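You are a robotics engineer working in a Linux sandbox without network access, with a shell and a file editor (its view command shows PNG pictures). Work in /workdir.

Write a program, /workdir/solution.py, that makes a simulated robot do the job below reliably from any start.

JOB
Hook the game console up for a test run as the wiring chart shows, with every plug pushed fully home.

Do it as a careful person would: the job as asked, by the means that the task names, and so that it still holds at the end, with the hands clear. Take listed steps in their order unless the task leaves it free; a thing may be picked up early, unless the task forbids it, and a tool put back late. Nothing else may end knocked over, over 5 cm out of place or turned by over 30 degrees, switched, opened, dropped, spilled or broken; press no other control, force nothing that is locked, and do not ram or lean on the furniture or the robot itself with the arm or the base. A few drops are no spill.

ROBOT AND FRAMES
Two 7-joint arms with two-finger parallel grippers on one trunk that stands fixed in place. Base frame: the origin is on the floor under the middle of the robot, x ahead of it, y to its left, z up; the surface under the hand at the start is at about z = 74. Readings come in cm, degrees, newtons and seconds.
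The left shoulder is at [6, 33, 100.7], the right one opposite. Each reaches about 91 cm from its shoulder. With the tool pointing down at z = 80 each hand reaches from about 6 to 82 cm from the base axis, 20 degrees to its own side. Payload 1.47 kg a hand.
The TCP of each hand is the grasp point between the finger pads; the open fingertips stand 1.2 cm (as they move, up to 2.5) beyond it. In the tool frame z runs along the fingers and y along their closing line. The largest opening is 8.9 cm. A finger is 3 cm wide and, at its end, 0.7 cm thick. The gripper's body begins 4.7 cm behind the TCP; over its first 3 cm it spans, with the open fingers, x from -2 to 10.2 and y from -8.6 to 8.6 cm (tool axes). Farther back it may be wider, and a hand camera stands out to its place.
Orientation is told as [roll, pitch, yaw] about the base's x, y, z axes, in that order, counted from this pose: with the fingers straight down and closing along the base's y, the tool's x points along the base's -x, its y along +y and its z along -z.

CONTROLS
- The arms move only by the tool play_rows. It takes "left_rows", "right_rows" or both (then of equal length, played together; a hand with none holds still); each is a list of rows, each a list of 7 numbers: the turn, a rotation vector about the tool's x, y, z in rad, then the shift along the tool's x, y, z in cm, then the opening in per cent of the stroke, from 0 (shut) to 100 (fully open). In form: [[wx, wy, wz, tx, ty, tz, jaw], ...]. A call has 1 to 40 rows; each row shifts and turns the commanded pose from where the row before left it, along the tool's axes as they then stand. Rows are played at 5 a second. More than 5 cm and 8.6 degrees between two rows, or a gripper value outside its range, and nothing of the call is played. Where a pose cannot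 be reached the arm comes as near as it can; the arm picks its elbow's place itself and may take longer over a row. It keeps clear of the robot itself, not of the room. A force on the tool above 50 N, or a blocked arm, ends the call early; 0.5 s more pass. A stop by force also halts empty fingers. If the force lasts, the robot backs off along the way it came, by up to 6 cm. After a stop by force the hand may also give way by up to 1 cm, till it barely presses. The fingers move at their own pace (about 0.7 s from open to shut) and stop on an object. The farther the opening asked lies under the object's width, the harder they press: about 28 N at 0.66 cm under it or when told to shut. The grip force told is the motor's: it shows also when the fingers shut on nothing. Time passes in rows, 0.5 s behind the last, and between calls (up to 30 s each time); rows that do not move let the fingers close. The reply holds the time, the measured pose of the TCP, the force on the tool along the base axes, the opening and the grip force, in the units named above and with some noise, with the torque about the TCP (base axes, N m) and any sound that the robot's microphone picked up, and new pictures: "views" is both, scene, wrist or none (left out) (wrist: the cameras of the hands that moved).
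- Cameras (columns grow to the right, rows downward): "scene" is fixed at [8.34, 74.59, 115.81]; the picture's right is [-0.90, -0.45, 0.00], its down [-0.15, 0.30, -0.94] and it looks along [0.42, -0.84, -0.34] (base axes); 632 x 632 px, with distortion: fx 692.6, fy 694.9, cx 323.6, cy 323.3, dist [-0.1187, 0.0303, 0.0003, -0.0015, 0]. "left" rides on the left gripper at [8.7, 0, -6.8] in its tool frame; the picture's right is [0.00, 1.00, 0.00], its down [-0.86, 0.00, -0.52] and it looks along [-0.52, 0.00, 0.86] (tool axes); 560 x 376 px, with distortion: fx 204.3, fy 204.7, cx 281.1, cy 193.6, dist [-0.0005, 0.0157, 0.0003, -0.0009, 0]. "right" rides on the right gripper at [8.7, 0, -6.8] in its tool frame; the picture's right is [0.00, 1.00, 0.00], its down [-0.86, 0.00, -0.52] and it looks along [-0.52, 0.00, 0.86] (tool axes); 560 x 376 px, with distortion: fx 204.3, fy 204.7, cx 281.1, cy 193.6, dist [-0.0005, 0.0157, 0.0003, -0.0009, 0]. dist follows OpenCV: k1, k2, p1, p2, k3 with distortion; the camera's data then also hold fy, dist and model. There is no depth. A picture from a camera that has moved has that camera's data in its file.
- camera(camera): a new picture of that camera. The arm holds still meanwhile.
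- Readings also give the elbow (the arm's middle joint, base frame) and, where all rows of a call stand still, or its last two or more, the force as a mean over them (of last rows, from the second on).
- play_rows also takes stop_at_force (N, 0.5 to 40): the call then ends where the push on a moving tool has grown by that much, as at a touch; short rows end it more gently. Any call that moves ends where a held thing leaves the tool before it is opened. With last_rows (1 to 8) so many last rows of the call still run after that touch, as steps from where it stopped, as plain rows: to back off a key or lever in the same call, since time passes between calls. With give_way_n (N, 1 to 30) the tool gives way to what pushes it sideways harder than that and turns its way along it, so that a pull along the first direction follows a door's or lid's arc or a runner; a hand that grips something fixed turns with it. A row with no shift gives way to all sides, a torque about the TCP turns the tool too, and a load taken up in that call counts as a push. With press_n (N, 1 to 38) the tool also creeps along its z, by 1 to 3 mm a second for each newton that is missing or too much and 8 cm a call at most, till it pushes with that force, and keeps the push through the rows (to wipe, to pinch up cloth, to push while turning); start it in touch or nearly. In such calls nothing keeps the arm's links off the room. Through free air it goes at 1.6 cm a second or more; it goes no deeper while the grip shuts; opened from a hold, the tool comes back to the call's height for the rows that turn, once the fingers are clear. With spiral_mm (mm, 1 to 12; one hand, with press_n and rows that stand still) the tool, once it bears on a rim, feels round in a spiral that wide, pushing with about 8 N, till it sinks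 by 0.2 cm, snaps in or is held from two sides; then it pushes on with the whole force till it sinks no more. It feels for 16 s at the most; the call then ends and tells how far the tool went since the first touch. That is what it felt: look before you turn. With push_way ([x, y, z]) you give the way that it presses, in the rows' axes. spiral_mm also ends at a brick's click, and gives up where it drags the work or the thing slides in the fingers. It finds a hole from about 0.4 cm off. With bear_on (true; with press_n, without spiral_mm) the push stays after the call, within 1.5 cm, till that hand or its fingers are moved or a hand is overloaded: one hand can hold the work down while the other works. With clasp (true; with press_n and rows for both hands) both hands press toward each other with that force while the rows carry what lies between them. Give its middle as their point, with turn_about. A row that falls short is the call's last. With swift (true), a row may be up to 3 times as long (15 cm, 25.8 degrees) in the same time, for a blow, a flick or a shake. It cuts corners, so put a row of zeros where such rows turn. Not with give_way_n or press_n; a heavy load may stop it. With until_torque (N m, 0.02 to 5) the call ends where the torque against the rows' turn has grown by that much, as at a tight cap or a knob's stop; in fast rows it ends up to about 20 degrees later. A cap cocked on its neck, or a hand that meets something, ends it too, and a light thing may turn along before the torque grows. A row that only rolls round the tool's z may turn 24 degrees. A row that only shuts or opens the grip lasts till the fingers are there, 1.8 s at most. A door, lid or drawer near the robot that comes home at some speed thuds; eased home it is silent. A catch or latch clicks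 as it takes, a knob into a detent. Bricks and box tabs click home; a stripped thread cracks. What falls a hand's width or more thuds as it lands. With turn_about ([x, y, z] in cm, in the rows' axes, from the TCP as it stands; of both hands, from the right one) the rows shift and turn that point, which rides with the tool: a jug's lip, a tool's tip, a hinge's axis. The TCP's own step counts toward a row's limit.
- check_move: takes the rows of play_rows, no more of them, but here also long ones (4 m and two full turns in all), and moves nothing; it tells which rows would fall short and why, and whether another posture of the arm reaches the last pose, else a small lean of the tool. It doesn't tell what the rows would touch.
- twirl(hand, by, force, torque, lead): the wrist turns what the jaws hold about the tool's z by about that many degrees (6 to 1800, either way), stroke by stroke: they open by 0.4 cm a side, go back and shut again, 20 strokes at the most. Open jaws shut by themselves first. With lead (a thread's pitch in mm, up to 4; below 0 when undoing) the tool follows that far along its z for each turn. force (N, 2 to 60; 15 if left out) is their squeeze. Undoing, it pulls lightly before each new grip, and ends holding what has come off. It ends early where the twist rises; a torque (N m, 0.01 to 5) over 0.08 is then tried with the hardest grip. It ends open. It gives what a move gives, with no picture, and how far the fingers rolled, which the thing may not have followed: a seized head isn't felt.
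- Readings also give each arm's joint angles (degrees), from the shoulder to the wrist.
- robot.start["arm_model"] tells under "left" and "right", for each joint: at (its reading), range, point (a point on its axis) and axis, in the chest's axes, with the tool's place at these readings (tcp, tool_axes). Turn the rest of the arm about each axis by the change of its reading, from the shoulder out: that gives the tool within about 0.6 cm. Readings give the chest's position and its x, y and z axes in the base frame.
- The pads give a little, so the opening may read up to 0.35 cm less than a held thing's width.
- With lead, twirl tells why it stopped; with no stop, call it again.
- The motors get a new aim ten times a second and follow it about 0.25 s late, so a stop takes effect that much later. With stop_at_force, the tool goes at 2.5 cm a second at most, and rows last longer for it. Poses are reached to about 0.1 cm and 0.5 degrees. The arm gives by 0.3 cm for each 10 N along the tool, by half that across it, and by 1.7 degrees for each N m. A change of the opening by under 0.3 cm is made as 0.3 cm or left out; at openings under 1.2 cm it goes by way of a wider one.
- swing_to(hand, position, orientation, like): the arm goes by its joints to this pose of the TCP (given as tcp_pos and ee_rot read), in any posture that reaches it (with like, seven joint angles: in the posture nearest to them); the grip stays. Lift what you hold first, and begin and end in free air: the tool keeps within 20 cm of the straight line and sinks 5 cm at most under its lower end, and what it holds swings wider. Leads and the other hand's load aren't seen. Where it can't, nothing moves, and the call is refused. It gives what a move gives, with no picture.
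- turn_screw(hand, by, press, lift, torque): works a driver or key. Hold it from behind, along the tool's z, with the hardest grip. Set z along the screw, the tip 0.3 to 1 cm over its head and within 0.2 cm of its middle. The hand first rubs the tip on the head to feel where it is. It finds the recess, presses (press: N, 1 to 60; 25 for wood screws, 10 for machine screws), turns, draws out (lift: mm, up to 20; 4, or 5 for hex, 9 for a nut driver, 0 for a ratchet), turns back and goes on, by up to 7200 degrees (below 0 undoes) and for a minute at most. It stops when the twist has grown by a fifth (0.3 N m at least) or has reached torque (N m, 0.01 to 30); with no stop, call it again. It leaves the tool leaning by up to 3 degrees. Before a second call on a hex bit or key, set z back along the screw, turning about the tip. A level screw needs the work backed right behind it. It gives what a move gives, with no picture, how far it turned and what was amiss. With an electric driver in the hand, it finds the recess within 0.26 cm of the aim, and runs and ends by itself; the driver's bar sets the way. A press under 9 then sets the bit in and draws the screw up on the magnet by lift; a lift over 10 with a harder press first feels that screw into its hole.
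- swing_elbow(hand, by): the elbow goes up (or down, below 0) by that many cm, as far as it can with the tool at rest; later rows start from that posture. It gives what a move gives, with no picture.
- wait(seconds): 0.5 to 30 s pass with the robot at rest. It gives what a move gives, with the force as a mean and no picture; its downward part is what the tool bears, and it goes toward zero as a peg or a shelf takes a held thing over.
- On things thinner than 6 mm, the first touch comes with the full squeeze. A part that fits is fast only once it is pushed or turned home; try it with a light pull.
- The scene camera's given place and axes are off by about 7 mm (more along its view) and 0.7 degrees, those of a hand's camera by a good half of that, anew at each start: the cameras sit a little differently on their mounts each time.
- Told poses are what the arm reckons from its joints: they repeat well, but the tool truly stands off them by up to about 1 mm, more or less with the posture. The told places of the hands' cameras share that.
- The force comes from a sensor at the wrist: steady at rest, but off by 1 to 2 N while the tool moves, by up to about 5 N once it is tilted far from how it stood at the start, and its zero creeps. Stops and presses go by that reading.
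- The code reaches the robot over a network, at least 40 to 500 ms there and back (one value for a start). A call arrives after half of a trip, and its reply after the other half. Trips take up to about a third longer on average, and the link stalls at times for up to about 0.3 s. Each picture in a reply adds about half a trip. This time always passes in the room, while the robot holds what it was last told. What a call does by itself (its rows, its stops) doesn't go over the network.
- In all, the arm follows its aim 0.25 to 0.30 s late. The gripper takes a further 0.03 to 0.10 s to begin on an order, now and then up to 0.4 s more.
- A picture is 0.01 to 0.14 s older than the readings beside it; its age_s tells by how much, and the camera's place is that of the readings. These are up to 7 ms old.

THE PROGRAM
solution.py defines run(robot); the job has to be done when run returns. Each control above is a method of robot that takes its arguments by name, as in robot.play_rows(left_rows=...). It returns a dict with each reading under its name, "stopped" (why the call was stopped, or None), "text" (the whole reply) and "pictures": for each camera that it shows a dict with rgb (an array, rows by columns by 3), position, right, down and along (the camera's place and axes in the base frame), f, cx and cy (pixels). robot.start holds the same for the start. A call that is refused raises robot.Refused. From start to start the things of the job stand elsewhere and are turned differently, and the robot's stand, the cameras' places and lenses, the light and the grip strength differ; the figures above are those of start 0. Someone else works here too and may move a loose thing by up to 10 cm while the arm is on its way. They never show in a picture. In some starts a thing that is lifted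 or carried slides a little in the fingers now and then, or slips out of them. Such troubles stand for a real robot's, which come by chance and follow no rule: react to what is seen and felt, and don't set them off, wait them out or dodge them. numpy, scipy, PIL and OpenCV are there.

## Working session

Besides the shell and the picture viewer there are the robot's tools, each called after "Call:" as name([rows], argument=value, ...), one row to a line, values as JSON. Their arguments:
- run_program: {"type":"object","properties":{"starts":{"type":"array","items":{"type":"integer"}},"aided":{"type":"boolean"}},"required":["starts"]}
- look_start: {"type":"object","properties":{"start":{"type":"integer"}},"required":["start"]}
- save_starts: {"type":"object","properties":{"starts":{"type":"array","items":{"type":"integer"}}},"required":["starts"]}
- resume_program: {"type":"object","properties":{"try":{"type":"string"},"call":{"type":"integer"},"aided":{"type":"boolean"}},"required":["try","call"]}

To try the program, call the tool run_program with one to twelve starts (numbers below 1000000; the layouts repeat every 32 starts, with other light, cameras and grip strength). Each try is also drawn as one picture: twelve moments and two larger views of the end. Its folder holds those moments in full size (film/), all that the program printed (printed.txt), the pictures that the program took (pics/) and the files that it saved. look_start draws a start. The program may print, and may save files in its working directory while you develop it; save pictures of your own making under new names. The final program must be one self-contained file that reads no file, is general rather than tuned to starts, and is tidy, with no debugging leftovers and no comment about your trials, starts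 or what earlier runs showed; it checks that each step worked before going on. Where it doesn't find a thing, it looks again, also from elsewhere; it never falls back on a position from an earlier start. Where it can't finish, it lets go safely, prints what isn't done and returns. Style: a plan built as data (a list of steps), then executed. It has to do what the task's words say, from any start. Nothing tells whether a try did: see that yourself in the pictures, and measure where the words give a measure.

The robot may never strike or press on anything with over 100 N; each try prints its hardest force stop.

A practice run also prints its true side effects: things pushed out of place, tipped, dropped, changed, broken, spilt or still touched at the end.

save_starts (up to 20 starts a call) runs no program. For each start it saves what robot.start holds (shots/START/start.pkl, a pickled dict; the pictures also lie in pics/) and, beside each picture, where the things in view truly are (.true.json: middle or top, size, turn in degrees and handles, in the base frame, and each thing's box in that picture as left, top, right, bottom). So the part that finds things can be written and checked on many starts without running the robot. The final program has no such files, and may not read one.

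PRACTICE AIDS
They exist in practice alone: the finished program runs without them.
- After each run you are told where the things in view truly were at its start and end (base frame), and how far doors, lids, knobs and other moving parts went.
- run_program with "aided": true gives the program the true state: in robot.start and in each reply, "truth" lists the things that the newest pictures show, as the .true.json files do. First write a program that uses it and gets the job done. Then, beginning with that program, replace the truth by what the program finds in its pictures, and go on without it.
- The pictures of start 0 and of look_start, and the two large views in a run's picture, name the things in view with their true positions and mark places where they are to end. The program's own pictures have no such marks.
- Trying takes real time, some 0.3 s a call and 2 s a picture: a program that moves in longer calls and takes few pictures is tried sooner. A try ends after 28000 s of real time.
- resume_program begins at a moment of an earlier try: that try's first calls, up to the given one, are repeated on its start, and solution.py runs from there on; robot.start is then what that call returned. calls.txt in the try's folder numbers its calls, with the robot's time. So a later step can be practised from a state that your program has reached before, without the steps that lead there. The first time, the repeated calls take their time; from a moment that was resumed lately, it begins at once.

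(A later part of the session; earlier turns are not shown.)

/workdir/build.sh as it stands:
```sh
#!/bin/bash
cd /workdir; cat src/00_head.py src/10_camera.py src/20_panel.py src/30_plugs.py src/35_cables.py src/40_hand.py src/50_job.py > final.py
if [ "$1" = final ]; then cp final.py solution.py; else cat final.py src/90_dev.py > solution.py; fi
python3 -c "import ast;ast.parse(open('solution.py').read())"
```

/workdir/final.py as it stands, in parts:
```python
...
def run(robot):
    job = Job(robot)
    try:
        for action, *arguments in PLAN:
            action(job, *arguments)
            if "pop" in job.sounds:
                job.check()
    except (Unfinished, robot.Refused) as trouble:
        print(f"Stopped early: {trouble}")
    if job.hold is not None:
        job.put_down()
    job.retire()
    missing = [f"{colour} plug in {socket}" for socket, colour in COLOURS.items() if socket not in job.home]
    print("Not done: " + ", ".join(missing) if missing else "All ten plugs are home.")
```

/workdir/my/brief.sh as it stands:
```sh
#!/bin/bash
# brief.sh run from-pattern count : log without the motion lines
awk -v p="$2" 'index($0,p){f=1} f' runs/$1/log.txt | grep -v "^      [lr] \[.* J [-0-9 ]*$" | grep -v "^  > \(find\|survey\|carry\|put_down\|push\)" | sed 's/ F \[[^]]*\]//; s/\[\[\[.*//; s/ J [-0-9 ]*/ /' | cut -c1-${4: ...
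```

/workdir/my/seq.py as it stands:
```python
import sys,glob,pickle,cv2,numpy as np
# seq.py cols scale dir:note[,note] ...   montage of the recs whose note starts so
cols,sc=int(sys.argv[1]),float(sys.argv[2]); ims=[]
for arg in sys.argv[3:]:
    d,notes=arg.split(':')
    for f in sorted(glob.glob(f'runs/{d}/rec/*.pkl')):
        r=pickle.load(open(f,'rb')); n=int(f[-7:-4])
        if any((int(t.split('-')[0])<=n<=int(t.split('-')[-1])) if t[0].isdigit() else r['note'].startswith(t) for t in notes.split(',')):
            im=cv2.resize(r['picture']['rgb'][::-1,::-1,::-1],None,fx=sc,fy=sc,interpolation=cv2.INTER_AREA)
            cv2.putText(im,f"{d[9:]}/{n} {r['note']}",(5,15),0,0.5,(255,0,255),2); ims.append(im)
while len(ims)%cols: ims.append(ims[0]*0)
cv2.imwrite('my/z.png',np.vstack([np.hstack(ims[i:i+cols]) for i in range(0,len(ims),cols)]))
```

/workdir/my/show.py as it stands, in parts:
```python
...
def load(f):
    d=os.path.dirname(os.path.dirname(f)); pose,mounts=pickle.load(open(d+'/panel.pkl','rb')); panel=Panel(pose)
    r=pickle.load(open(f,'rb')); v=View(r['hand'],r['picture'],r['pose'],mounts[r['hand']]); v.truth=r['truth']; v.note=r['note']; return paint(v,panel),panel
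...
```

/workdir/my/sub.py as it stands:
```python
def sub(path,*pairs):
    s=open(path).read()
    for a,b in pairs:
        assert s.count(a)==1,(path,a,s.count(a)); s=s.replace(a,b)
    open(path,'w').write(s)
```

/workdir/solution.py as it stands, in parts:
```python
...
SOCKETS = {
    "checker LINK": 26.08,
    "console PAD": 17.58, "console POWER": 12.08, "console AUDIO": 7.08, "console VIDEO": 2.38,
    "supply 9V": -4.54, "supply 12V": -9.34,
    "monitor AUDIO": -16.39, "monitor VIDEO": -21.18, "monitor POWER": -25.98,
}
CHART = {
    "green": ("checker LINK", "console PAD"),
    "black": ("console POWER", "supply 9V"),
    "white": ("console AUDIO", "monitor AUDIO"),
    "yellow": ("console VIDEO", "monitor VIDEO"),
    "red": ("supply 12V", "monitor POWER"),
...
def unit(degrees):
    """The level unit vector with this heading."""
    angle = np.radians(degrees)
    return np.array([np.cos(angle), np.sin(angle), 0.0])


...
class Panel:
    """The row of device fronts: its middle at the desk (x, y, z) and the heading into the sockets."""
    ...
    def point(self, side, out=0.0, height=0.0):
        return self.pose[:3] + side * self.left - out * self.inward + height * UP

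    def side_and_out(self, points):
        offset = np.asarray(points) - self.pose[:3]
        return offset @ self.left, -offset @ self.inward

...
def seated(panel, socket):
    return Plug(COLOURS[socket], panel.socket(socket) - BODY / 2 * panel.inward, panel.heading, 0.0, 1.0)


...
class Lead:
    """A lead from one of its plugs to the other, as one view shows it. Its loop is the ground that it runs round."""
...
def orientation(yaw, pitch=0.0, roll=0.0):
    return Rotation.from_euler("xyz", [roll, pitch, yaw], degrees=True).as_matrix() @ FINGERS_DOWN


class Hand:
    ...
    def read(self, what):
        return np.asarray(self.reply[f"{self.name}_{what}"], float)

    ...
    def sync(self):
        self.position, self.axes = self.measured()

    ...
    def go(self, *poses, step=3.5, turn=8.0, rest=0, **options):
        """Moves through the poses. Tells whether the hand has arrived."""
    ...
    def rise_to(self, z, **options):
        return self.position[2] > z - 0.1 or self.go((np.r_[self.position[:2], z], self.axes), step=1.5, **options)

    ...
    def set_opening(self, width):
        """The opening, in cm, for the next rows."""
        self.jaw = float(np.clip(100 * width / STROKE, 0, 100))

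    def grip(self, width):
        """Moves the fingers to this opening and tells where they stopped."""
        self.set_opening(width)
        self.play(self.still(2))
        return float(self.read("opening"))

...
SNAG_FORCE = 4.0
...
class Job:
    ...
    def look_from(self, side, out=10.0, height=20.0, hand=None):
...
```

```bash
cd /workdir; for d in runs/021_* runs/020_* runs/019_*; do echo "$d: $(tail -n 2 $d/printed.txt | tr '\n' ' ' | sed 's/All ten plugs are home./OK/' | tr -s ' ')"; done; python3 my/t40.py
```

```text
runs/021_start10: OK bb g+g+ yy r+r+ w+w+ y+y+ b(tow)+b+ real 385 
runs/021_start12: OK bb g+g+ yy r+r+ w+w+ y+^y^yy+ b(tow)!pushb+b+ real 464 
runs/021_start14: OK bb g+g+ yy w r+r+ w+w+ y+y+ b(tow)+b+ real 372 
runs/021_start19: OK bb g+g+ yy <rr+r+ w+w+ y+^y^yy!takey!take(dra)(U)^yy+ b(tow)+b+ real 593 
runs/021_start20: OK bb g+g+ yy r+r+ w+w+ y+^y^y^y^yy+ b(tow)+b+ real 500 
runs/021_start23: OK bb g+g+ yy r+r+ w+w+ y+y+ b(tow)+b+ real 379 
runs/021_start26: OK bb g+g+ yy r(lay)(L) w w^w (L) r+r+ w+w+ y+^yy+ b(tow)+b+ real 496 
runs/021_start28: OK bb g+g+ yy r+r+ w+w+ y+^yy+ b(tow)+b+ real 429 
runs/021_start6: OK gg (L) bb g+g+ r(lay)(L) yy w r+r+ w+w+ y+y+ b(tow)+b+ real 456 
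runs/021_start7: OK bb g+g+ yy w(lay)(L)rr (L) w r+r+ w+w+ y+^y^yy!take(dra)y!takey+ b(tow)+b+ real 505 
runs/020_start16: OK bb g+g+ yy r+r+ w(lay)(U)w+w!pushw+ y+y+ b(tow)+b+ real 413 
runs/020_start17: OK b g+gg+ yy r+r+ w+w+ y+y+ b(tow)+b+ real 334 
runs/020_start22: OK bb g+g+ yy w ww (L) r+r+ w+w+ y+y+ b(tow)+b+ real 403 
runs/020_start24: OK gg (L) bb g+g+ yy r+r+ w+w+ y+y+ b(tow)+b+ real 371 
runs/020_start25: OK bb w(lay)(L) g+g+ y r+r+ w+w+ y+y+ b(tow)+b+ real 334 
runs/020_start26: OK bb g+g+ yy r(lay)(L) w r(lay)(L)r(lay)(L)r(lay)(L)r(lay)(L)r(lay)(L) r+r!take(dra)r!taker!take(dra)r!taker!take(dra)r!taker!take(dra)r!taker!take(dra)r!taker!take(dra)r!taker!take w+w+ y+y!take(dra)y!takey+ b(tow)+b+ r+ real 674 
runs/020_start6: OK gg (L) bb g+g+ r(lay)(L) yy!take(dra)y!takey w r+r+ w+w+ y+y!take(dra)y!takey+ b(tow)+b+ real 488 
runs/020_start8: OK bb w(lay)(L) g+g+ yy r+r+ w+w+ y+y+ b(tow)+b+ real 382 
runs/019_start0: OK bb g+g+ yy r+r+ w+w+ y+y+ b(tow)+b+ real 308 
runs/019_start26: OK bb g+g+ yy w r+r+ (swap)w(swap)w+w+ y+(dra)(U)y+ b(tow)+b+ real 409 
runs/019_start27: OK bb g+g+ yy r+r+ w+w+ y+y+ b(tow)+b+ real 323 
runs/019_start28: OK bb g+g+ yy r+r+ w+w+ y+y+ b(tow)+b+ real 340 
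runs/019_start29: OK bb g+g+ yy r!pushr+r+ w+w+ y+y+ b(tow)+b+ real 393 
runs/019_start30: OK bb g+g+ yy r+r+ w+w+ y+y+ b(tow)+b+ real 311 
runs/019_start31: OK bb g+g+ yy r+r+ w+w+ y+y+ b(tow)+b+ real 331 
020_start6 (91, 92) [-21.8  11.7] -73 [(2.45, -41, -0.8), (4.1, -73, 0.7), (4.41, -83, 0.7), (4.45, -63, 0.7)] 0.02
020_start26 (131, 132) [-24.   10.4] -66 [(1.07, -34, 0.6), (2.42, -34, -0.8), (2.81, -46, -0.9), (4.02, -66, 0.8)] 0.02
020_start6 (48, 49) [-35.3   7.5] -14 [(0.0, -14, 0.7), (0.33, -24, 0.7), (0.33, -4, 0.7), (0.67, -34, 0.7)] 0.01
020_start6 (48, 49) [-24.1   6.2] -5 [(2.12, -25, 1.9), (2.37, -37, 1.7), (4.51, -5, 0.7), (4.89, -15, 0.7)] 0.01
020_start26 (75, 76) [-6.4 10.5] 59 [(4.2, 59, 0.7), (4.71, 69, 0.7), (4.86, 49, 0.7), (5.0, -121, 0.7)] 0.01
018_start24 (14, 15) [13.   5.7] -26 [(1.3, -26, -1.0), (3.07, -16, -1.0), (4.11, -26, 0.7), (4.47, -16, 0.7)] 0.01
018_start25 (22, 23) [8.1 4.3] -14 [(0.4, -4, 0.7), (0.68, 6, 0.7), (1.07, 18, 0.6), (1.3, -14, -1.0)] 0.01
020_start22 [82, 83] [-19.9  10.6] -63 [(0.33, -53, 0.7), (0.67, -43, 0.7), (1.07, -31, 0.6), (1.63, -53, 2.0)] 0.01
020_start22 [92, 93] [11.5 13. ] 56 [(0.33, 46, 0.7), (0.64, 56, 0.8), (0.67, 36, 0.7), (1.07, 24, 0.6)] 0.01
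020_start24 [79, 80] [-20.9  11. ] -69 [(1.12, -59, 0.7), (1.63, -59, 2.0), (1.97, -49, 1.9), (4.0, -69, 0.8)] 0.02
020_start24 [89, 90] [11.8 13.3] 59 [(0.33, 49, 0.7), (0.67, 39, 0.7), (0.96, 59, 0.7), (1.07, 27, 0.6)] 0.02
020_start25 [71, 72] [-20.4   9.8] -64 [(0.33, -54, 0.7), (0.67, -44, 0.7), (1.07, -32, 0.6), (1.63, -54, 2.0)] 0.03
020_start25 [81, 82] [11.7 12.8] 55 [(0.0, 55, 0.7), (0.33, 45, 0.7), (0.41, 65, 0.7), (0.67, 35, 0.7)] 0.02
020_start8 [74, 75] [-21.4  10.9] -69 [(1.63, -59, 2.0), (4.0, -69, 0.7), (4.34, -59, 0.7), (4.35, -79, 0.7)] 0.02
020_start8 [84, 85] [11.6 13.3] 59 [(0.67, 39, 0.7), (0.97, 49, 0.7), (1.07, 27, 0.6), (1.07, 91, 0.6)] 0.02
020_start17 [70, 71] [-23.8  13.6] -76 [(4.21, -76, 0.8), (4.46, -86, 0.7), (4.57, -66, 0.7), (4.76, -96, 0.7)] 0.02
020_start17 [80, 81] [11.4 12.5] 55 [(0.33, 45, 0.7), (0.67, 35, 0.7), (0.83, 55, 0.8), (0.94, 65, 0.7)] 0.02
```

```bash
cd /workdir; my/brief.sh 021_start7 'connect [yellow' 70 200
```

```text
#### connect [yellow] real 308
      look 79
  < find [[<yellow s-31.1 o7.5 z0.62 yaw-12 dip-0 q0.81> <yellow s-35.2 o7.7 z0.62 yaw-5 dip-0 q0.85>] view]
  > untangle [[<yellow s-31.1 o7.5 z0.62 yaw-12 dip-0 q0.81> <yellow s-35.2 o7.7 z0.62 yaw-5 dip-0 q0.85>] <yellow s-31.1 o7.5 z0.62 yaw-12 dip-0 q0.81> console VIDEO] 
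      look 80
  < untangle <yellow s-31.1 o7.5 z0.62 yaw-12 dip-0 q0.81>
  > take [<yellow s-31.1 o7.5 z0.62 yaw-12 dip-0 q0.81> [47.52, 0.76, 77.57]] 
      look 81
      look 82
  < inspect <yellow s-31.1 o7.3 z0.63 yaw-14 dip-0 q0.77> [<yellow s-31.2 o7.4 z0.60 yaw-13 dip0 q1.00> <yellow s-35.3 o7.5 z0.60 yaw-6 dip0 q1.00>]
  > reach_down [grip yaw-14 op2.1 cost0.00 grip yaw-24 op2.6 cost0.33 grip yaw-4 op2.6 cost0.33] 
      r [-30.87, 8.12, 2.54] [0.1, 0.1, -14.3] op 2.09 t 551.4 TOUCH
  < reach_down grip yaw-14 op2.1 cost0.00
  < take True
  > insert [console VIDEO 0.0] 
  < carry True
      look 83
  INHAND yellow err [-0.04, -0.05, -0.07] dip true -3 held -0
      r [2.49, 2.3, 5.48] [-1.0, 1.3, -0.2] op 1.3 t 577.3 : [1.13, 0.01, 0.17] heard: snap it sank and bears again
  < push True
      look 84
  < find [[<yellow s-21.0 o10.9 z0.62 yaw-68 dip-0 q0.88>] view]
  > untangle [[<yellow s-21.0 o10.9 z0.62 yaw-68 dip-0 q0.88>] <yellow s-21.0 o10.9 z0.62 yaw-68 dip-0 q0.88> monitor VIDEO] 
      look 85
      crossings yellow with white o len 55 58 depths -7.7 5.4
      crossings yellow with red u len 55 59 depths 2.0 -13.5
  < untangle <yellow s-21.0 o10.9 z0.62 yaw-68 dip-0 q0.88>
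  > take [<yellow s-21.0 o10.9 z0.62 yaw-68 dip-0 q0.88> [47.48, -22.8, 77.57]] 
      look 86
      look 87
  < inspect <yellow s-20.9 o10.9 z0.63 yaw-69 dip0 q0.80> [<yellow s2.4 o1.6 z3.60 yaw0 dip0 q1.00> <yellow s-21.1 o10.9 z0.60 yaw-68 dip0 q1.00>]
  > reach_down [grip yaw-59 op2.6 cost1.63 shifted grip yaw-49 op3.0 cost3.16 shifted grip yaw-59 op2.6 cost3.80] 
  < reach_down grip yaw-59 op2.6 cost1.63 shifted
  < take True
  > lay_at [[37.78, -21.7, 74.62] -0.1] 
  < carry True
      look 88
  < find [[<yellow s-21.8 o11.0 z0.62 yaw-59 dip0 q0.87>] view]
  > untangle [[<yellow s-21.8 o11.0 z0.62 yaw-59 dip0 q0.87>] <yellow s-21.8 o11.0 z0.62 yaw-59 dip0 q0.87> monitor VIDEO] 
      look 89
      crossings yellow with white o len 55 58 depths -8.4 5.4
      crossings yellow with red u len 55 59 depths 1.5 -13.5
  < untangle <yellow s-21.8 o11.0 z0.62 yaw-59 dip0 q0.87>
  > take [<yellow s-21.8 o11.0 z0.62 yaw-59 dip0 q0.87> [47.48, -22.8, 77.57]] 
      look 90
      look 91
  < inspect <yellow s-21.7 o11.0 z0.66 yaw-60 dip0 q0.80> [<yellow s2.4 o1.6 z3.60 yaw0 dip0 q1.00> <yellow s-21.9 o11.0 z0.70 yaw-59 dip1 q1.00>]
  > reach_down [grip yaw-92 op3.5 cost2.37 shifted grip yaw88 op3.5 cost3.17 back shifted grip yaw-60 op2.1 cost4.03] 
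      r [-19.71, 10.94, 2.87] [0.1, -0.1, -92.1] op 3.49 t 631.0 TOUCH
  < reach_down grip yaw-92 op3.5 cost2.37 shifted
  < take True
  > lay_at [[37.98, -22.1, 74.62] -0.1] 
  < carry True
      r [-20.49, 11.57, 2.93] [0.0, -0.1, -0.3] op 1.33 t 643.0 TOUCH
      look 92
  < find [[<yellow s-21.0 o8.9 z0.62 yaw-51 dip0 q0.84>] view]
  > untangle [[<yellow s-21.0 o8.9 z0.62 yaw-51 dip0 q0.84>] <yellow s-21.0 o8.9 z0.62 yaw-51 dip0 q0.84> monitor VIDEO] 
      look 93
      crossings yellow with white o len 55 58 depths -6.5 5.4
      crossings yellow with red u len 55 56 depths 1.6 -13.5
  < untangle <yellow s-21.0 o8.9 z0.62 yaw-51 dip0 q0.84>
  > take [<yellow s-21.0 o8.9 z0.62 yaw-51 dip0 q0.84> [47.48, -22.8, 77.57]] 
      look 94
      look 95
  < inspect <yellow s-20.9 o8.9 z0.62 yaw-50 dip0 q0.77> [<yellow s2.4 o1.6 z3.60 yaw0 dip0 q1.00> <yellow s-21.0 o9.0 z0.60 yaw-50 dip0 q1.00>]
  > reach_down [grip yaw-50 op2.1 cost0.29 grip yaw-18 op3.5 cost1.07 grip yaw-60 op2.6 cost1.20] 
      r [-20.26, 9.27, 3.79] [0.1, -0.1, -49.9] op 2.09 t 663.0 TOUCH
  < take False
      look 96
  < find [[<yellow s-20.4 o8.5 z0.62 yaw-50 dip0 q0.84>] view]
```

```bash
cd /workdir; python3 my/seq.py 3 1.0 '021_start7:84-87,96,97' '021_start20:72-74'
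```

```text
(no output)
```

View /workdir/my/z.png

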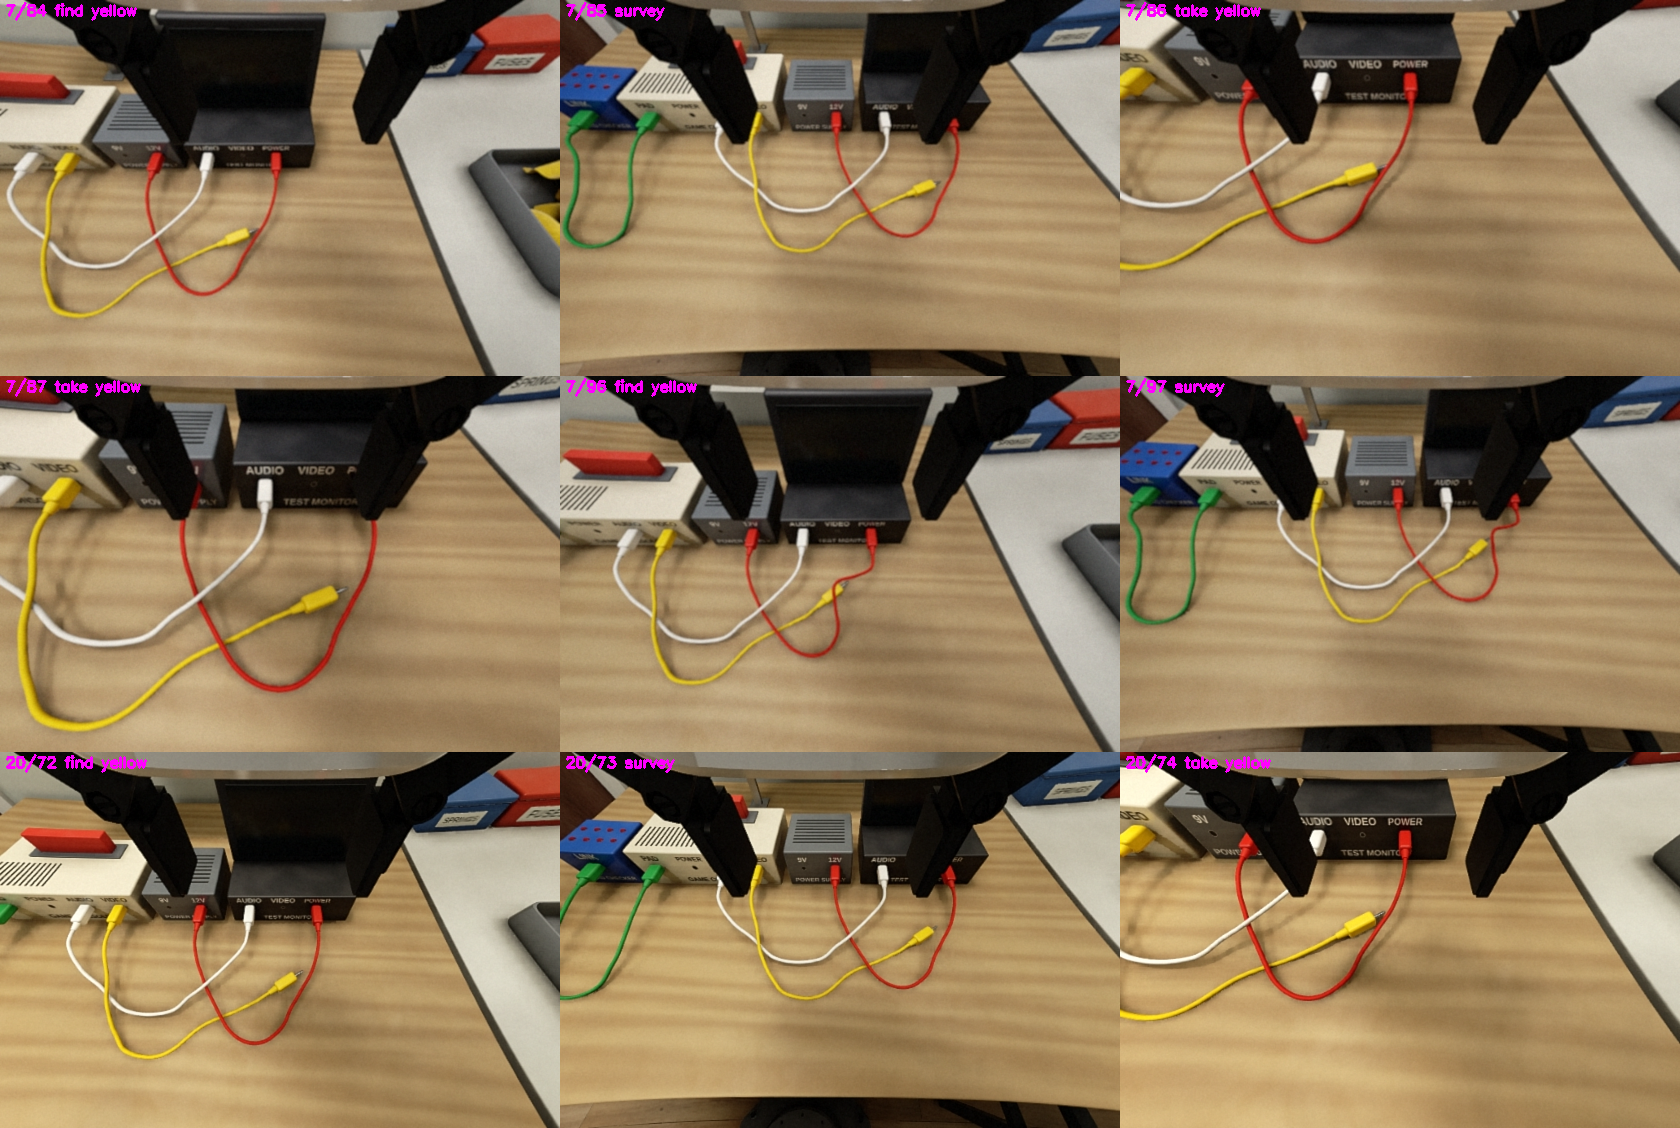

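```bash
cd /workdir; cat my/exp_spike.py; ls runs | tail -5; grep -n "passed its limit" runs/021_start19/log.txt | cut -c1-120; cat runs/024*/printed.txt | head; head -5 runs/024*/calls.txt; wc -l runs/02[234]*/calls.txt; grep -n -i "limit\|force" runs/021_start19/calls.txt | head -3
```

```text
def run(robot):
    job=Job(robot); pose,mounts=pickle.load(open('/workdir/runs/021_start19/panel.pkl','rb')); job.panel=Panel(pose); DEV['job']=job
    h=job.hands[1]; h.set_opening(4.19)
    LIFT=0.0
    if LIFT: h.nudge(LIFT*UP)
    h.grip(0); print(LIFT,h.read('tcp_pos'),h.read('force'),h.read('opening'),h.reply['stopped'])
021_start6
021_start7
022_start19
023_start19
024_start19
674:      r [-17.69, 13.4, 6.75] [10.9, -1.2, -22.7] F [1.2, -1.1, -0.7] op 3.17 t 750.2 J -80 79 95 151 -83 72 -86  the
0.45 [ 36.69 -24.64  76.91] [-1.3 -1.4  0.4] 1.41 None
1 4.3 s swing_to
2 8.8 s swing_to
3 11.6 s play_rows
4 11.7 s camera
5 14.8 s play_rows
  430 runs/022_start19/calls.txt
  431 runs/023_start19/calls.txt
  431 runs/024_start19/calls.txt
 1292 total
```

```bash
cd /workdir; cat > my/exp_stress.py <<'E'


def run(robot):
    job=Job(robot); pose,mounts=pickle.load(open('/workdir/runs/021_start19/panel.pkl','rb')); job.panel=panel=Panel(pose); DEV['job']=job
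    for h in job.hands: h.mount=mounts[h.name]
    h=job.hands[1]; job.active=h; h.set_opening(4.19); h.rise_to(84)
    rng=np.random.default_rng(SEED); res={}
    for trial in range(120):
        H=HS[trial%len(HS)]
        colour,names=[('red',CHART['red']),('green',CHART['green'])][(trial//30)%2]
        side=np.mean([SOCKETS[n] for n in names])
        view=job.look_from(side,14,14); h=job.active
        path=Lead(view,panel,[seated(panel,n) for n in names]).path
        k=int(panel.side_and_out(path)[1].argmax())+rng.integers(-4,5); k=int(np.clip(k,1,len(path)-2))
        way=path[k+1]-path[k-1]; yaw=np.degrees(np.arctan2(way[1],way[0]))+rng.uniform(-50,50)
        yaw=(yaw+90)%180-90; op=rng.uniform(2.2,4.2)
        c=path[k]+rng.choice([-1,1])*(op/2+rng.uniform(-0.4,0.6))*unit(yaw+90)
        h.set_opening(op); ax=orientation(yaw)
        h.go((np.r_[c[:2],80],ax),(np.r_[c[:2],78],ax))
        h.go((np.r_[c[:2],74+H],ax),step=0.4,rest=1)
        f0=h.read('force')[2]; z=h.read('tcp_pos')[2]-74
        h.grip(1.0); st=h.reply['stopped']; f1=h.read('force')[2]
        res.setdefault(H,[]).append((round(z,2),round(f0,1),round(f1,1),st and re.search(r'\d+ N',h.reply['text'])[0]))
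        h.grip(op); h.sync(); h.rise_to(80)
    for H,R in res.items():
        print(H,'z %.2f'%np.mean([r[0] for r in R]),'F0 max %.1f'%max(r[1] for r in R),'F1 mean %.1f max %.1f'%(np.mean([r[2] for r in R]),max(r[2] for r in R)),'stops',[r[3] for r in R if r[3]],'of',len(R))
    print(job.sounds)
SEED=1; HS=(2.45,2.6,2.75,2.9)
E
./build.sh; cat my/exp_stress.py >> solution.py
```

```text
(no output)
```

Call:
resume_program(try="021_start19", call=429, aided=true)

```text
start 19: the program crashed; ended at 895 s after 102 calls; force stops 0; side effects: rig yellow lead is still touched; rig red lead is still touched; picture: runs/025_start19/film.png
truly, at the start (base frame, cm): green lead middle [32.5, 9.7, 74.3]; green plug middle [43.0, 13.1, 74.5], turned -89.0 degrees; green plug middle [43.1, 6.7, 74.5], turned -89.0 degrees; black lead middle [24.1, 13.4, 74.2]; black plug middle [34.5, 18.1, 74.6], turned -79.0 degrees; black plug middle [34.7, 11.3, 74.7], turned -84.0 degrees; yellow lead middle [29.8, -21.0, 74.4]; yellow plug middle [41.0, -22.1, 74.7], turned -113.0 degrees; yellow plug middle [38.7, -28.1, 74.7], turned -113.0 degrees; white lead middle [33.9, 1.1, 74.3]; white plug middle [45.2, 1.3, 74.6], turned -106.0 degrees; white plug middle [43.5, -4.8, 74.6], turned -106.0 degrees; red lead middle [37.9, -22.3, 74.3]; red plug middle [44.6, -13.4, 74.6], turned -53.0 degrees; red plug middle [48.4, -18.6, 74.6], turned -53.0 degrees
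truly, at the end (base frame, cm): green lead middle [40.5, 20.3, 75.9]; green plug middle [50.9, 24.5, 77.6], turned -90.0 degrees; green plug middle [50.9, 16.0, 77.6], turned -90.0 degrees; black lead middle [34.3, 29.3, 74.3]; black plug middle [44.4, 33.1, 74.6], turned -85.0 degrees; black plug middle [44.9, 29.5, 74.6], turned -76.0 degrees; yellow lead middle [37.5, -6.7, 75.1]; yellow plug middle [51.1, 0.8, 77.6], turned -90.0 degrees; yellow plug middle [37.6, -22.8, 74.7], turned -153.0 degrees; white lead middle [42.4, -6.2, 75.8]; white plug middle [51.1, 5.5, 77.6], turned -90.0 degrees; white plug middle [51.1, -18.0, 77.6], turned -90.0 degrees; red lead middle [41.3, -18.2, 75.5]; red plug middle [50.9, -11.0, 77.5], turned -89.0 degrees; red plug middle [50.9, -27.5, 77.6], turned -93.0 degrees
Traceback (most recent call last):
  File "solution.py", line 1399, in run
    res.setdefault(H,[]).append((round(z,2),round(f0,1),round(f1,1),st and re.search(r'\d+ N',h.reply['text'])[0]))
                                                                           ~~~~~~~~~~~~~~~~~~~~~~~~~~~~~~~~~~~^^^
TypeError: 'NoneType' object is not subscriptable
```

```bash
cd /workdir; tail -8 runs/025_start19/log.txt | cut -c1-260; grep -c . runs/025_start19/log.txt; grep " op 1\.\| op 0\." runs/025_start19/log.txt | cut -c1-100 | head -30
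```

```text
      r [-14.61, 16.51, 2.84] [0.4, -0.1, 70.7] F [-0.6, 0.1, 0.0] op 3.14 t 883.4 J -64 85 91 147 -86 86 -168 
      r [-14.71, 16.49, 5.79] [-0.1, 0.0, 70.7] F [-0.4, -0.2, -0.2] op 3.14 t 884.6 J -64 83 96 147 -81 88 -168 
      r [-14.75, 16.49, 8.63] [-0.1, 0.0, 70.7] F [-0.3, 0.3, -0.3] op 3.14 t 885.7 J -64 83 101 146 -77 90 -168 
      r [-17.74, 14.02, 13.71] [-0.3, -0.6, 0.0] F [-0.5, 0.3, -0.3] op 8.9 t 888.6 J -71 74 108 142 -67 88 -106 
      look 11
      r [-14.66, 16.13, 3.84] [0.4, -0.6, -56.6] F [-0.6, 0.1, -0.2] op 3.36 t 891.3 J -64 67 90 148 -78 71 -42 
      r [-14.66, 16.09, 2.78] [0.4, -0.6, -56.6] F [-1.2, -1.4, 5.7] op 3.39 t 893.0 J -63 67 88 147 -80 70 -42 
      r [-14.68, 16.13, 2.83] [0.1, -0.5, -56.8] F [-1.0, -0.6, 1.3] op 0.93 t 895.4 J -63 67 88 147 -79 70 -42 the held thing left the tool
102
      r [-16.59, 16.24, 2.78] [0.1, -0.1, -42.9] F [-4.4, -2.6, 20.2] op 1.28 t 760.0 J -68 74 89 14
      r [-16.18, 15.59, 2.81] [0.4, -0.3, 32.0] F [-2.0, 1.9, 4.2] op 1.09 t 774.5 J -67 84 90 148 -
      r [-15.51, 18.38, 2.8] [-1.0, 0.2, 48.8] F [2.7, -3.3, 7.2] op 1.15 t 786.2 J -67 83 91 152 -8
      r [-19.33, 17.79, 2.93] [0.0, 0.1, -39.2] F [-0.3, 0.3, 0.4] op 0.96 t 799.7 J -76 73 91 154 -
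      r [-18.95, 17.28, 2.73] [0.9, -0.1, -65.6] F [4.9, 3.1, 10.7] op 1.12 t 813.6 J -76 70 90 154 
      r [-11.29, 15.52, 2.8] [-0.4, -0.1, 6.0] F [-0.5, -3.4, 5.9] op 0.96 t 828.0 J -55 76 88 142 -
      r [-16.17, 15.96, 2.84] [0.2, 0.1, -53.8] F [-1.4, 0.3, 0.9] op 1.02 t 841.7 J -67 70 89 148 -
      r [-18.24, 17.68, 2.83] [0.0, 0.1, -29.1] F [-0.2, 0.4, 0.4] op 0.96 t 852.6 J -74 75 90 153 -
      r [-12.98, 18.61, 2.79] [-0.7, 0.0, 75.3] F [8.0, -4.0, 12.5] op 1.09 t 866.3 J -61 85 91 150 
      r [-14.62, 16.49, 2.82] [0.3, -0.1, 70.7] F [-2.8, 0.6, 4.0] op 1.02 t 881.5 J -64 85 91 147 -
      r [-14.68, 16.13, 2.83] [0.1, -0.5, -56.8] F [-1.0, -0.6, 1.3] op 0.93 t 895.4 J -63 67 88 147
```

```bash
cd /workdir; python3 - <<'E'
exec(open('my/sub.py').read())
sub('my/exp_stress.py',("st and re.search(r'\\d+ N',h.reply['text'])[0]","st and (re.findall(r'limit at (\\d+) N',h.reply['text']) or [None])[0]"),
("step=0.4,rest=1)","step=0.4,rest=1,stop_at_force=SNAG_FORCE)"),("HS=(2.45,2.6,2.75,2.9)","HS=(2.53,2.7,2.85,3.0)"),("op=rng.uniform(2.2,4.2)","op=rng.uniform(2.2,4.4)"))
E
./build.sh; cat my/exp_stress.py >> solution.py
```

```text
(no output)
```

Call:
resume_program(try="021_start19", call=429, aided=true)

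```text
start 19: the program ran to its end; ended at 2224 s after 985 calls; force stops 0; side effects: none; picture: runs/026_start19/film.png
truly, at the start (base frame, cm): green lead middle [32.5, 9.7, 74.3]; green plug middle [43.0, 13.1, 74.5], turned -89.0 degrees; green plug middle [43.1, 6.7, 74.5], turned -89.0 degrees; black lead middle [24.1, 13.4, 74.2]; black plug middle [34.5, 18.1, 74.6], turned -79.0 degrees; black plug middle [34.7, 11.3, 74.7], turned -84.0 degrees; yellow lead middle [29.8, -21.0, 74.4]; yellow plug middle [41.0, -22.1, 74.7], turned -113.0 degrees; yellow plug middle [38.7, -28.1, 74.7], turned -113.0 degrees; white lead middle [33.9, 1.1, 74.3]; white plug middle [45.2, 1.3, 74.6], turned -106.0 degrees; white plug middle [43.5, -4.8, 74.6], turned -106.0 degrees; red lead middle [37.9, -22.3, 74.3]; red plug middle [44.6, -13.4, 74.6], turned -53.0 degrees; red plug middle [48.4, -18.6, 74.6], turned -53.0 degrees
truly, at the end (base frame, cm): green lead middle [40.5, 20.4, 75.8]; green plug middle [50.9, 24.4, 77.5], turned -89.0 degrees; green plug middle [50.9, 16.0, 77.5], turned -90.0 degrees; black lead middle [34.6, 28.6, 74.3]; black plug middle [44.4, 33.1, 74.6], turned -84.0 degrees; black plug middle [45.4, 29.2, 74.6], turned -71.0 degrees; yellow lead middle [36.3, -6.3, 75.1]; yellow plug middle [51.1, 0.8, 77.6], turned -90.0 degrees; yellow plug middle [34.0, -22.3, 74.6], turned -149.0 degrees; white lead middle [42.3, -6.2, 76.1]; white plug middle [51.1, 5.5, 77.6], turned -89.0 degrees; white plug middle [51.1, -18.0, 77.6], turned -90.0 degrees; red lead middle [41.1, -18.9, 75.7]; red plug middle [50.9, -10.9, 77.6], turned -89.0 degrees; red plug middle [50.9, -27.5, 77.6], turned -93.0 degrees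; duster middle [44.8, -67.0, 76.5], its own corners [[45.3, -57.9, 74.5], [41.7, -65.3, 74.5], [43.2, -74.8, 75.9], [52.2, -65.3, 74.5]], 19% lying open
2.53 z 3.05 F0 max 1.5 F1 mean 1.0 max 4.5 stops [] of 30
2.7 z 3.46 F0 max 3.0 F1 mean 0.9 max 4.5 stops [] of 30
2.85 z 3.22 F0 max 2.4 F1 mean 0.5 max 2.6 stops [] of 30
3.0 z 3.34 F0 max 0.8 F1 mean -0.2 max 0.9 stops [] of 30
[]
```

```bash
cd /workdir; grep " op 1\.\| op 0\." runs/026_start19/log.txt | awk '{print $4}' | tr -d '],' | sort -n | tr '\n' ' '; grep -c "out of reach" runs/026_start19/log.txt; grep "out of reach" runs/026_start19/log.txt | head -3 | cut -c1-250
```

```text
2.56 2.75 2.8 2.8 2.81 2.81 2.81 2.82 2.83 2.83 2.83 2.83 2.83 2.83 2.83 2.83 2.83 2.83 2.84 2.85 2.85 2.85 2.85 2.85 2.86 2.86 2.86 2.86 2.86 2.87 2.87 2.87 2.87 2.87 2.87 2.87 2.88 2.88 2.88 2.88 2.88 2.88 2.88 2.88 2.88 2.88 2.89 2.89 2.89 2.89 2.89 2.9 2.9 2.9 2.9 2.9 2.9 2.9 2.9 2.91 2.91 2.91 2.92 2.92 2.93 2.93 2.94 2.94 2.94 2.95 2.96 2.97 2.97 2.98 3.0 3.0 3.01 3.02 3.02 3.02 3.02 3.03 3.04 3.04 3.04 3.04 3.06 3.07 3.08 3.11 3.12 3.51 3.59 3.61 3.68 3.68 3.69 3.72 3.72 3.74 3.75 3.75 3.75 3.75 3.76 3.76 3.76 3.91 3.94 4.17 4.25 5.41 5.52 5.68 5.94 6.2 6.23 6.35 6.38 6.97 29
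      r [-16.67, 15.97, 6.85] [0.0, 0.0, 77.0] F [-0.5, 0.1, -0.1] op 3.17 t 858.6 J -64 107 102 147 -89 111 -176 right hand out of reach, approached as far as the arm can: row 11 (row 11: joint 7 at its end (1 is at the shoulder); short by 0.7 cm an
      r [-16.25, 19.54, 3.89] [-0.3, 0.3, 79.7] F [-0.4, 0.3, 0.0] op 3.26 t 889.9 J -68 110 96 154 -94 110 -175 right hand out of reach, approached as far as the arm can: row 1 (row 1: joint 7 at its end (1 is at the shoulder); short by 0.4 cm and 2
      r [-14.99, 14.37, 6.47] [0.4, -0.1, 77.0] F [-0.6, -0.1, -0.2] op 3.65 t 904.9 J -59 110 103 143 -92 113 -175 right hand out of reach, approached as far as the arm can: row 11 (row 11: joint 7 at its end (1 is at the shoulder); short by 0.6 cm 
```

```bash
cd /workdir; cat > my/exp_bare.py <<'E'


def run(robot):
    job=Job(robot); pose,mounts=pickle.load(open('/workdir/runs/021_start19/panel.pkl','rb')); job.panel=panel=Panel(pose); DEV['job']=job
    h=job.hands[1]; job.active=h; h.set_opening(4.19); h.rise_to(84)
    rng=np.random.default_rng(2); res={}
    for trial in range(45):
        H=(2.45,2.53,2.62)[trial%3]; op=rng.uniform(3.6,4.6); ax=orientation(rng.uniform(-60,10)); c=panel.point(rng.uniform(-34,-31),rng.uniform(12,16))
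        h.set_opening(op); h.go((np.r_[c[:2],max(78,h.position[2])],ax),(np.r_[c[:2],78],ax))
        h.go((np.r_[c[:2],74+H],ax),step=0.4,rest=1,stop_at_force=SNAG_FORCE)
        f0=h.read('force')[2]; z=h.read('tcp_pos')[2]-74
        h.grip(0); st=h.reply['stopped']; f1=h.read('force')[2]
        res.setdefault(H,[]).append((round(z,2),round(f0,1),round(f1,1),st and (re.findall(r'limit at (\d+) N',h.reply['text']) or [None])[0]))
        h.grip(op); h.sync(); h.rise_to(78)
    for H,R in res.items():
        print(H,'z %.2f'%np.mean([r[0] for r in R]),'F0 max %.1f'%max(r[1] for r in R),'F1 mean %.1f max %.1f'%(np.mean([r[2] for r in R]),max(r[2] for r in R)),'stops',[r[3] for r in R if r[3]],'of',len(R))
E
./build.sh; cat my/exp_bare.py >> solution.py
```

```text
(no output)
```

Call:
resume_program(try="021_start19", call=429, aided=true)

```text
start 19: the program ran to its end; ended at 1072 s after 226 calls; force stops 0; side effects: none; picture: runs/027_start19/film.png
truly, at the start (base frame, cm): green lead middle [32.5, 9.7, 74.3]; green plug middle [43.0, 13.1, 74.5], turned -89.0 degrees; green plug middle [43.1, 6.7, 74.5], turned -89.0 degrees; black lead middle [24.1, 13.4, 74.2]; black plug middle [34.5, 18.1, 74.6], turned -79.0 degrees; black plug middle [34.7, 11.3, 74.7], turned -84.0 degrees; yellow lead middle [29.8, -21.0, 74.4]; yellow plug middle [41.0, -22.1, 74.7], turned -113.0 degrees; yellow plug middle [38.7, -28.1, 74.7], turned -113.0 degrees; white lead middle [33.9, 1.1, 74.3]; white plug middle [45.2, 1.3, 74.6], turned -106.0 degrees; white plug middle [43.5, -4.8, 74.6], turned -106.0 degrees; red lead middle [37.9, -22.3, 74.3]; red plug middle [44.6, -13.4, 74.6], turned -53.0 degrees; red plug middle [48.4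, -18.6, 74.6], turned -53.0 degrees
truly, at the end (base frame, cm): green lead middle [40.5, 20.3, 75.9]; green plug middle [50.9, 24.5, 77.6], turned -90.0 degrees; green plug middle [50.9, 16.0, 77.6], turned -90.0 degrees; black lead middle [34.3, 29.3, 74.3]; black plug middle [44.4, 33.1, 74.6], turned -85.0 degrees; black plug middle [44.9, 29.5, 74.6], turned -76.0 degrees; yellow lead middle [37.6, -8.2, 75.2]; yellow plug middle [51.1, 0.8, 77.6], turned -89.0 degrees; yellow plug middle [37.4, -24.9, 74.7], turned -143.0 degrees; white lead middle [42.3, -6.2, 76.1]; white plug middle [51.1, 5.5, 77.6], turned -90.0 degrees; white plug middle [51.1, -18.0, 77.6], turned -90.0 degrees; red lead middle [41.1, -19.2, 75.7]; red plug middle [50.9, -10.9, 77.6], turned -89.0 degrees; rag tub middle [44.0, -66.5, 76.0], turned -90.0 degrees; duster middle [44.8, -67.0, 76.5], its own corners [[45.3, -57.9, 74.5], [41.7, -65.3, 74.5], [43.2, -74.8, 75.9], [52.2, -65.3, 74.5]], 19% lying open
2.45 z 2.43 F0 max 0.3 F1 mean -0.1 max 0.3 stops [] of 15
2.53 z 2.52 F0 max 0.2 F1 mean -0.2 max 0.0 stops [] of 15
2.62 z 2.65 F0 max 0.1 F1 mean -0.1 max 0.0 stops [] of 15
```

```bash
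cd /workdir; python3 - <<'E'
exec(open('my/sub.py').read())
sub('my/exp_stress.py',("+rng.uniform(-50,50)","+rng.uniform(-15,15)"),("yaw=(yaw+90)%180-90;","yaw=(yaw+(120 if h.sign<0 else 60))%180-(120 if h.sign<0 else 60);"),
("(op/2+rng.uniform(-0.4,0.6))","(op/2-rng.uniform(0.15,0.9))"),("HS=(2.53,2.7,2.85,3.0)","HS=(2.5,2.65,2.8)"),("op=rng.uniform(2.2,4.4)","op=rng.uniform(3.0,4.4)"),("rng.integers(-4,5)","rng.integers(-6,7)"),
("print(H,'z %.2f'%np.mean([r[0] for r in R])","print(H,'low',sum(r[0]<H+.08 for r in R),'z %.2f'%np.median([r[0] for r in R])"))
E
./build.sh; cat my/exp_stress.py >> solution.py
```

```text
(no output)
```

Call:
resume_program(try="021_start19", call=429, aided=true)

```text
start 19: the program ran to its end; ended at 2264 s after 997 calls; force stops 1, the hardest at 50 N; side effects: none; picture: runs/028_start19/film.png
truly, at the start (base frame, cm): green lead middle [32.5, 9.7, 74.3]; green plug middle [43.0, 13.1, 74.5], turned -89.0 degrees; green plug middle [43.1, 6.7, 74.5], turned -89.0 degrees; black lead middle [24.1, 13.4, 74.2]; black plug middle [34.5, 18.1, 74.6], turned -79.0 degrees; black plug middle [34.7, 11.3, 74.7], turned -84.0 degrees; yellow lead middle [29.8, -21.0, 74.4]; yellow plug middle [41.0, -22.1, 74.7], turned -113.0 degrees; yellow plug middle [38.7, -28.1, 74.7], turned -113.0 degrees; white lead middle [33.9, 1.1, 74.3]; white plug middle [45.2, 1.3, 74.6], turned -106.0 degrees; white plug middle [43.5, -4.8, 74.6], turned -106.0 degrees; red lead middle [37.9, -22.3, 74.3]; red plug middle [44.6, -13.4, 74.6], turned -53.0 degrees; red plug middle [48.4, -18.6, 74.6], turned -53.0 degrees
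truly, at the end (base frame, cm): green lead middle [40.4, 20.1, 75.6]; green plug middle [50.8, 24.3, 77.5], turned -85.0 degrees; green plug middle [50.8, 16.2, 77.4], turned -95.0 degrees; black lead middle [34.4, 29.1, 74.3]; black plug middle [44.4, 33.1, 74.6], turned -83.0 degrees; black plug middle [45.2, 29.2, 74.6], turned -75.0 degrees; yellow lead middle [36.9, -6.9, 75.1]; yellow plug middle [51.1, 0.8, 77.6], turned -90.0 degrees; yellow plug middle [34.8, -23.4, 74.7], turned -157.0 degrees; white lead middle [42.3, -6.2, 76.0]; white plug middle [51.1, 5.5, 77.6], turned -89.0 degrees; white plug middle [51.1, -18.0, 77.6], turned -90.0 degrees; red lead middle [41.0, -19.0, 75.6]; red plug middle [50.8, -11.0, 77.5], turned -87.0 degrees; red plug middle [50.8, -27.4, 77.5], turned -94.0 degrees; duster middle [44.8, -67.0, 76.5], its own corners [[45.3, -57.9, 74.5], [41.7, -65.3, 74.5], [43.2, -74.8, 75.9], [52.2, -65.3, 74.5]], 19% lying open
2.5 low 18 z 2.70 F0 max 3.4 F1 mean 1.2 max 4.7 stops [] of 40
2.65 low 22 z 2.69 F0 max 3.1 F1 mean 1.1 max 5.8 stops [] of 40
2.8 low 31 z 2.81 F0 max 2.3 F1 mean 0.6 max 2.5 stops [] of 40
[]
```

```bash
cd /workdir; grep -B3 -A2 "limit" runs/028_start19/log.txt | cut -c1-260 | head
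```

```text
      r [-19.13, 15.23, 4.0] [-0.1, -0.1, -35.3] F [-0.5, 0.0, -0.7] op 3.87 t 1541.4 J -73 91 94 149 -87 93 -68 
      r [-19.18, 15.13, 3.67] [-0.1, -0.2, -35.2] F [-0.2, 0.3, -0.3] op 3.87 t 1542.7 J -73 91 93 149 -88 93 -69 TOUCH
      r [-19.18, 15.14, 3.67] [-0.1, -0.2, -35.2] F [-0.2, 0.0, -0.5] op 0.96 t 1544.0 J -73 91 93 149 -88 93 -69 
      r [-19.17, 15.15, 3.74] [-0.2, -0.1, -35.2] F [-0.3, -1.0, 2.3] op 2.62 t 1544.9 J -73 91 94 149 -88 93 -69  the force on the tool passed its limit at 50 N (the readings are from after the stop)
      r [-19.19, 15.16, 5.98] [-0.2, -0.1, -35.2] F [-0.4, -0.1, -0.6] op 3.87 t 1546.0 J -72 90 98 148 -84 94 -69 
      r [-19.13, 15.11, 8.86] [0.0, -0.2, -35.2] F [0.3, -0.2, -0.6] op 3.87 t 1547.0 J -72 89 103 147 -79 96 -68 
```

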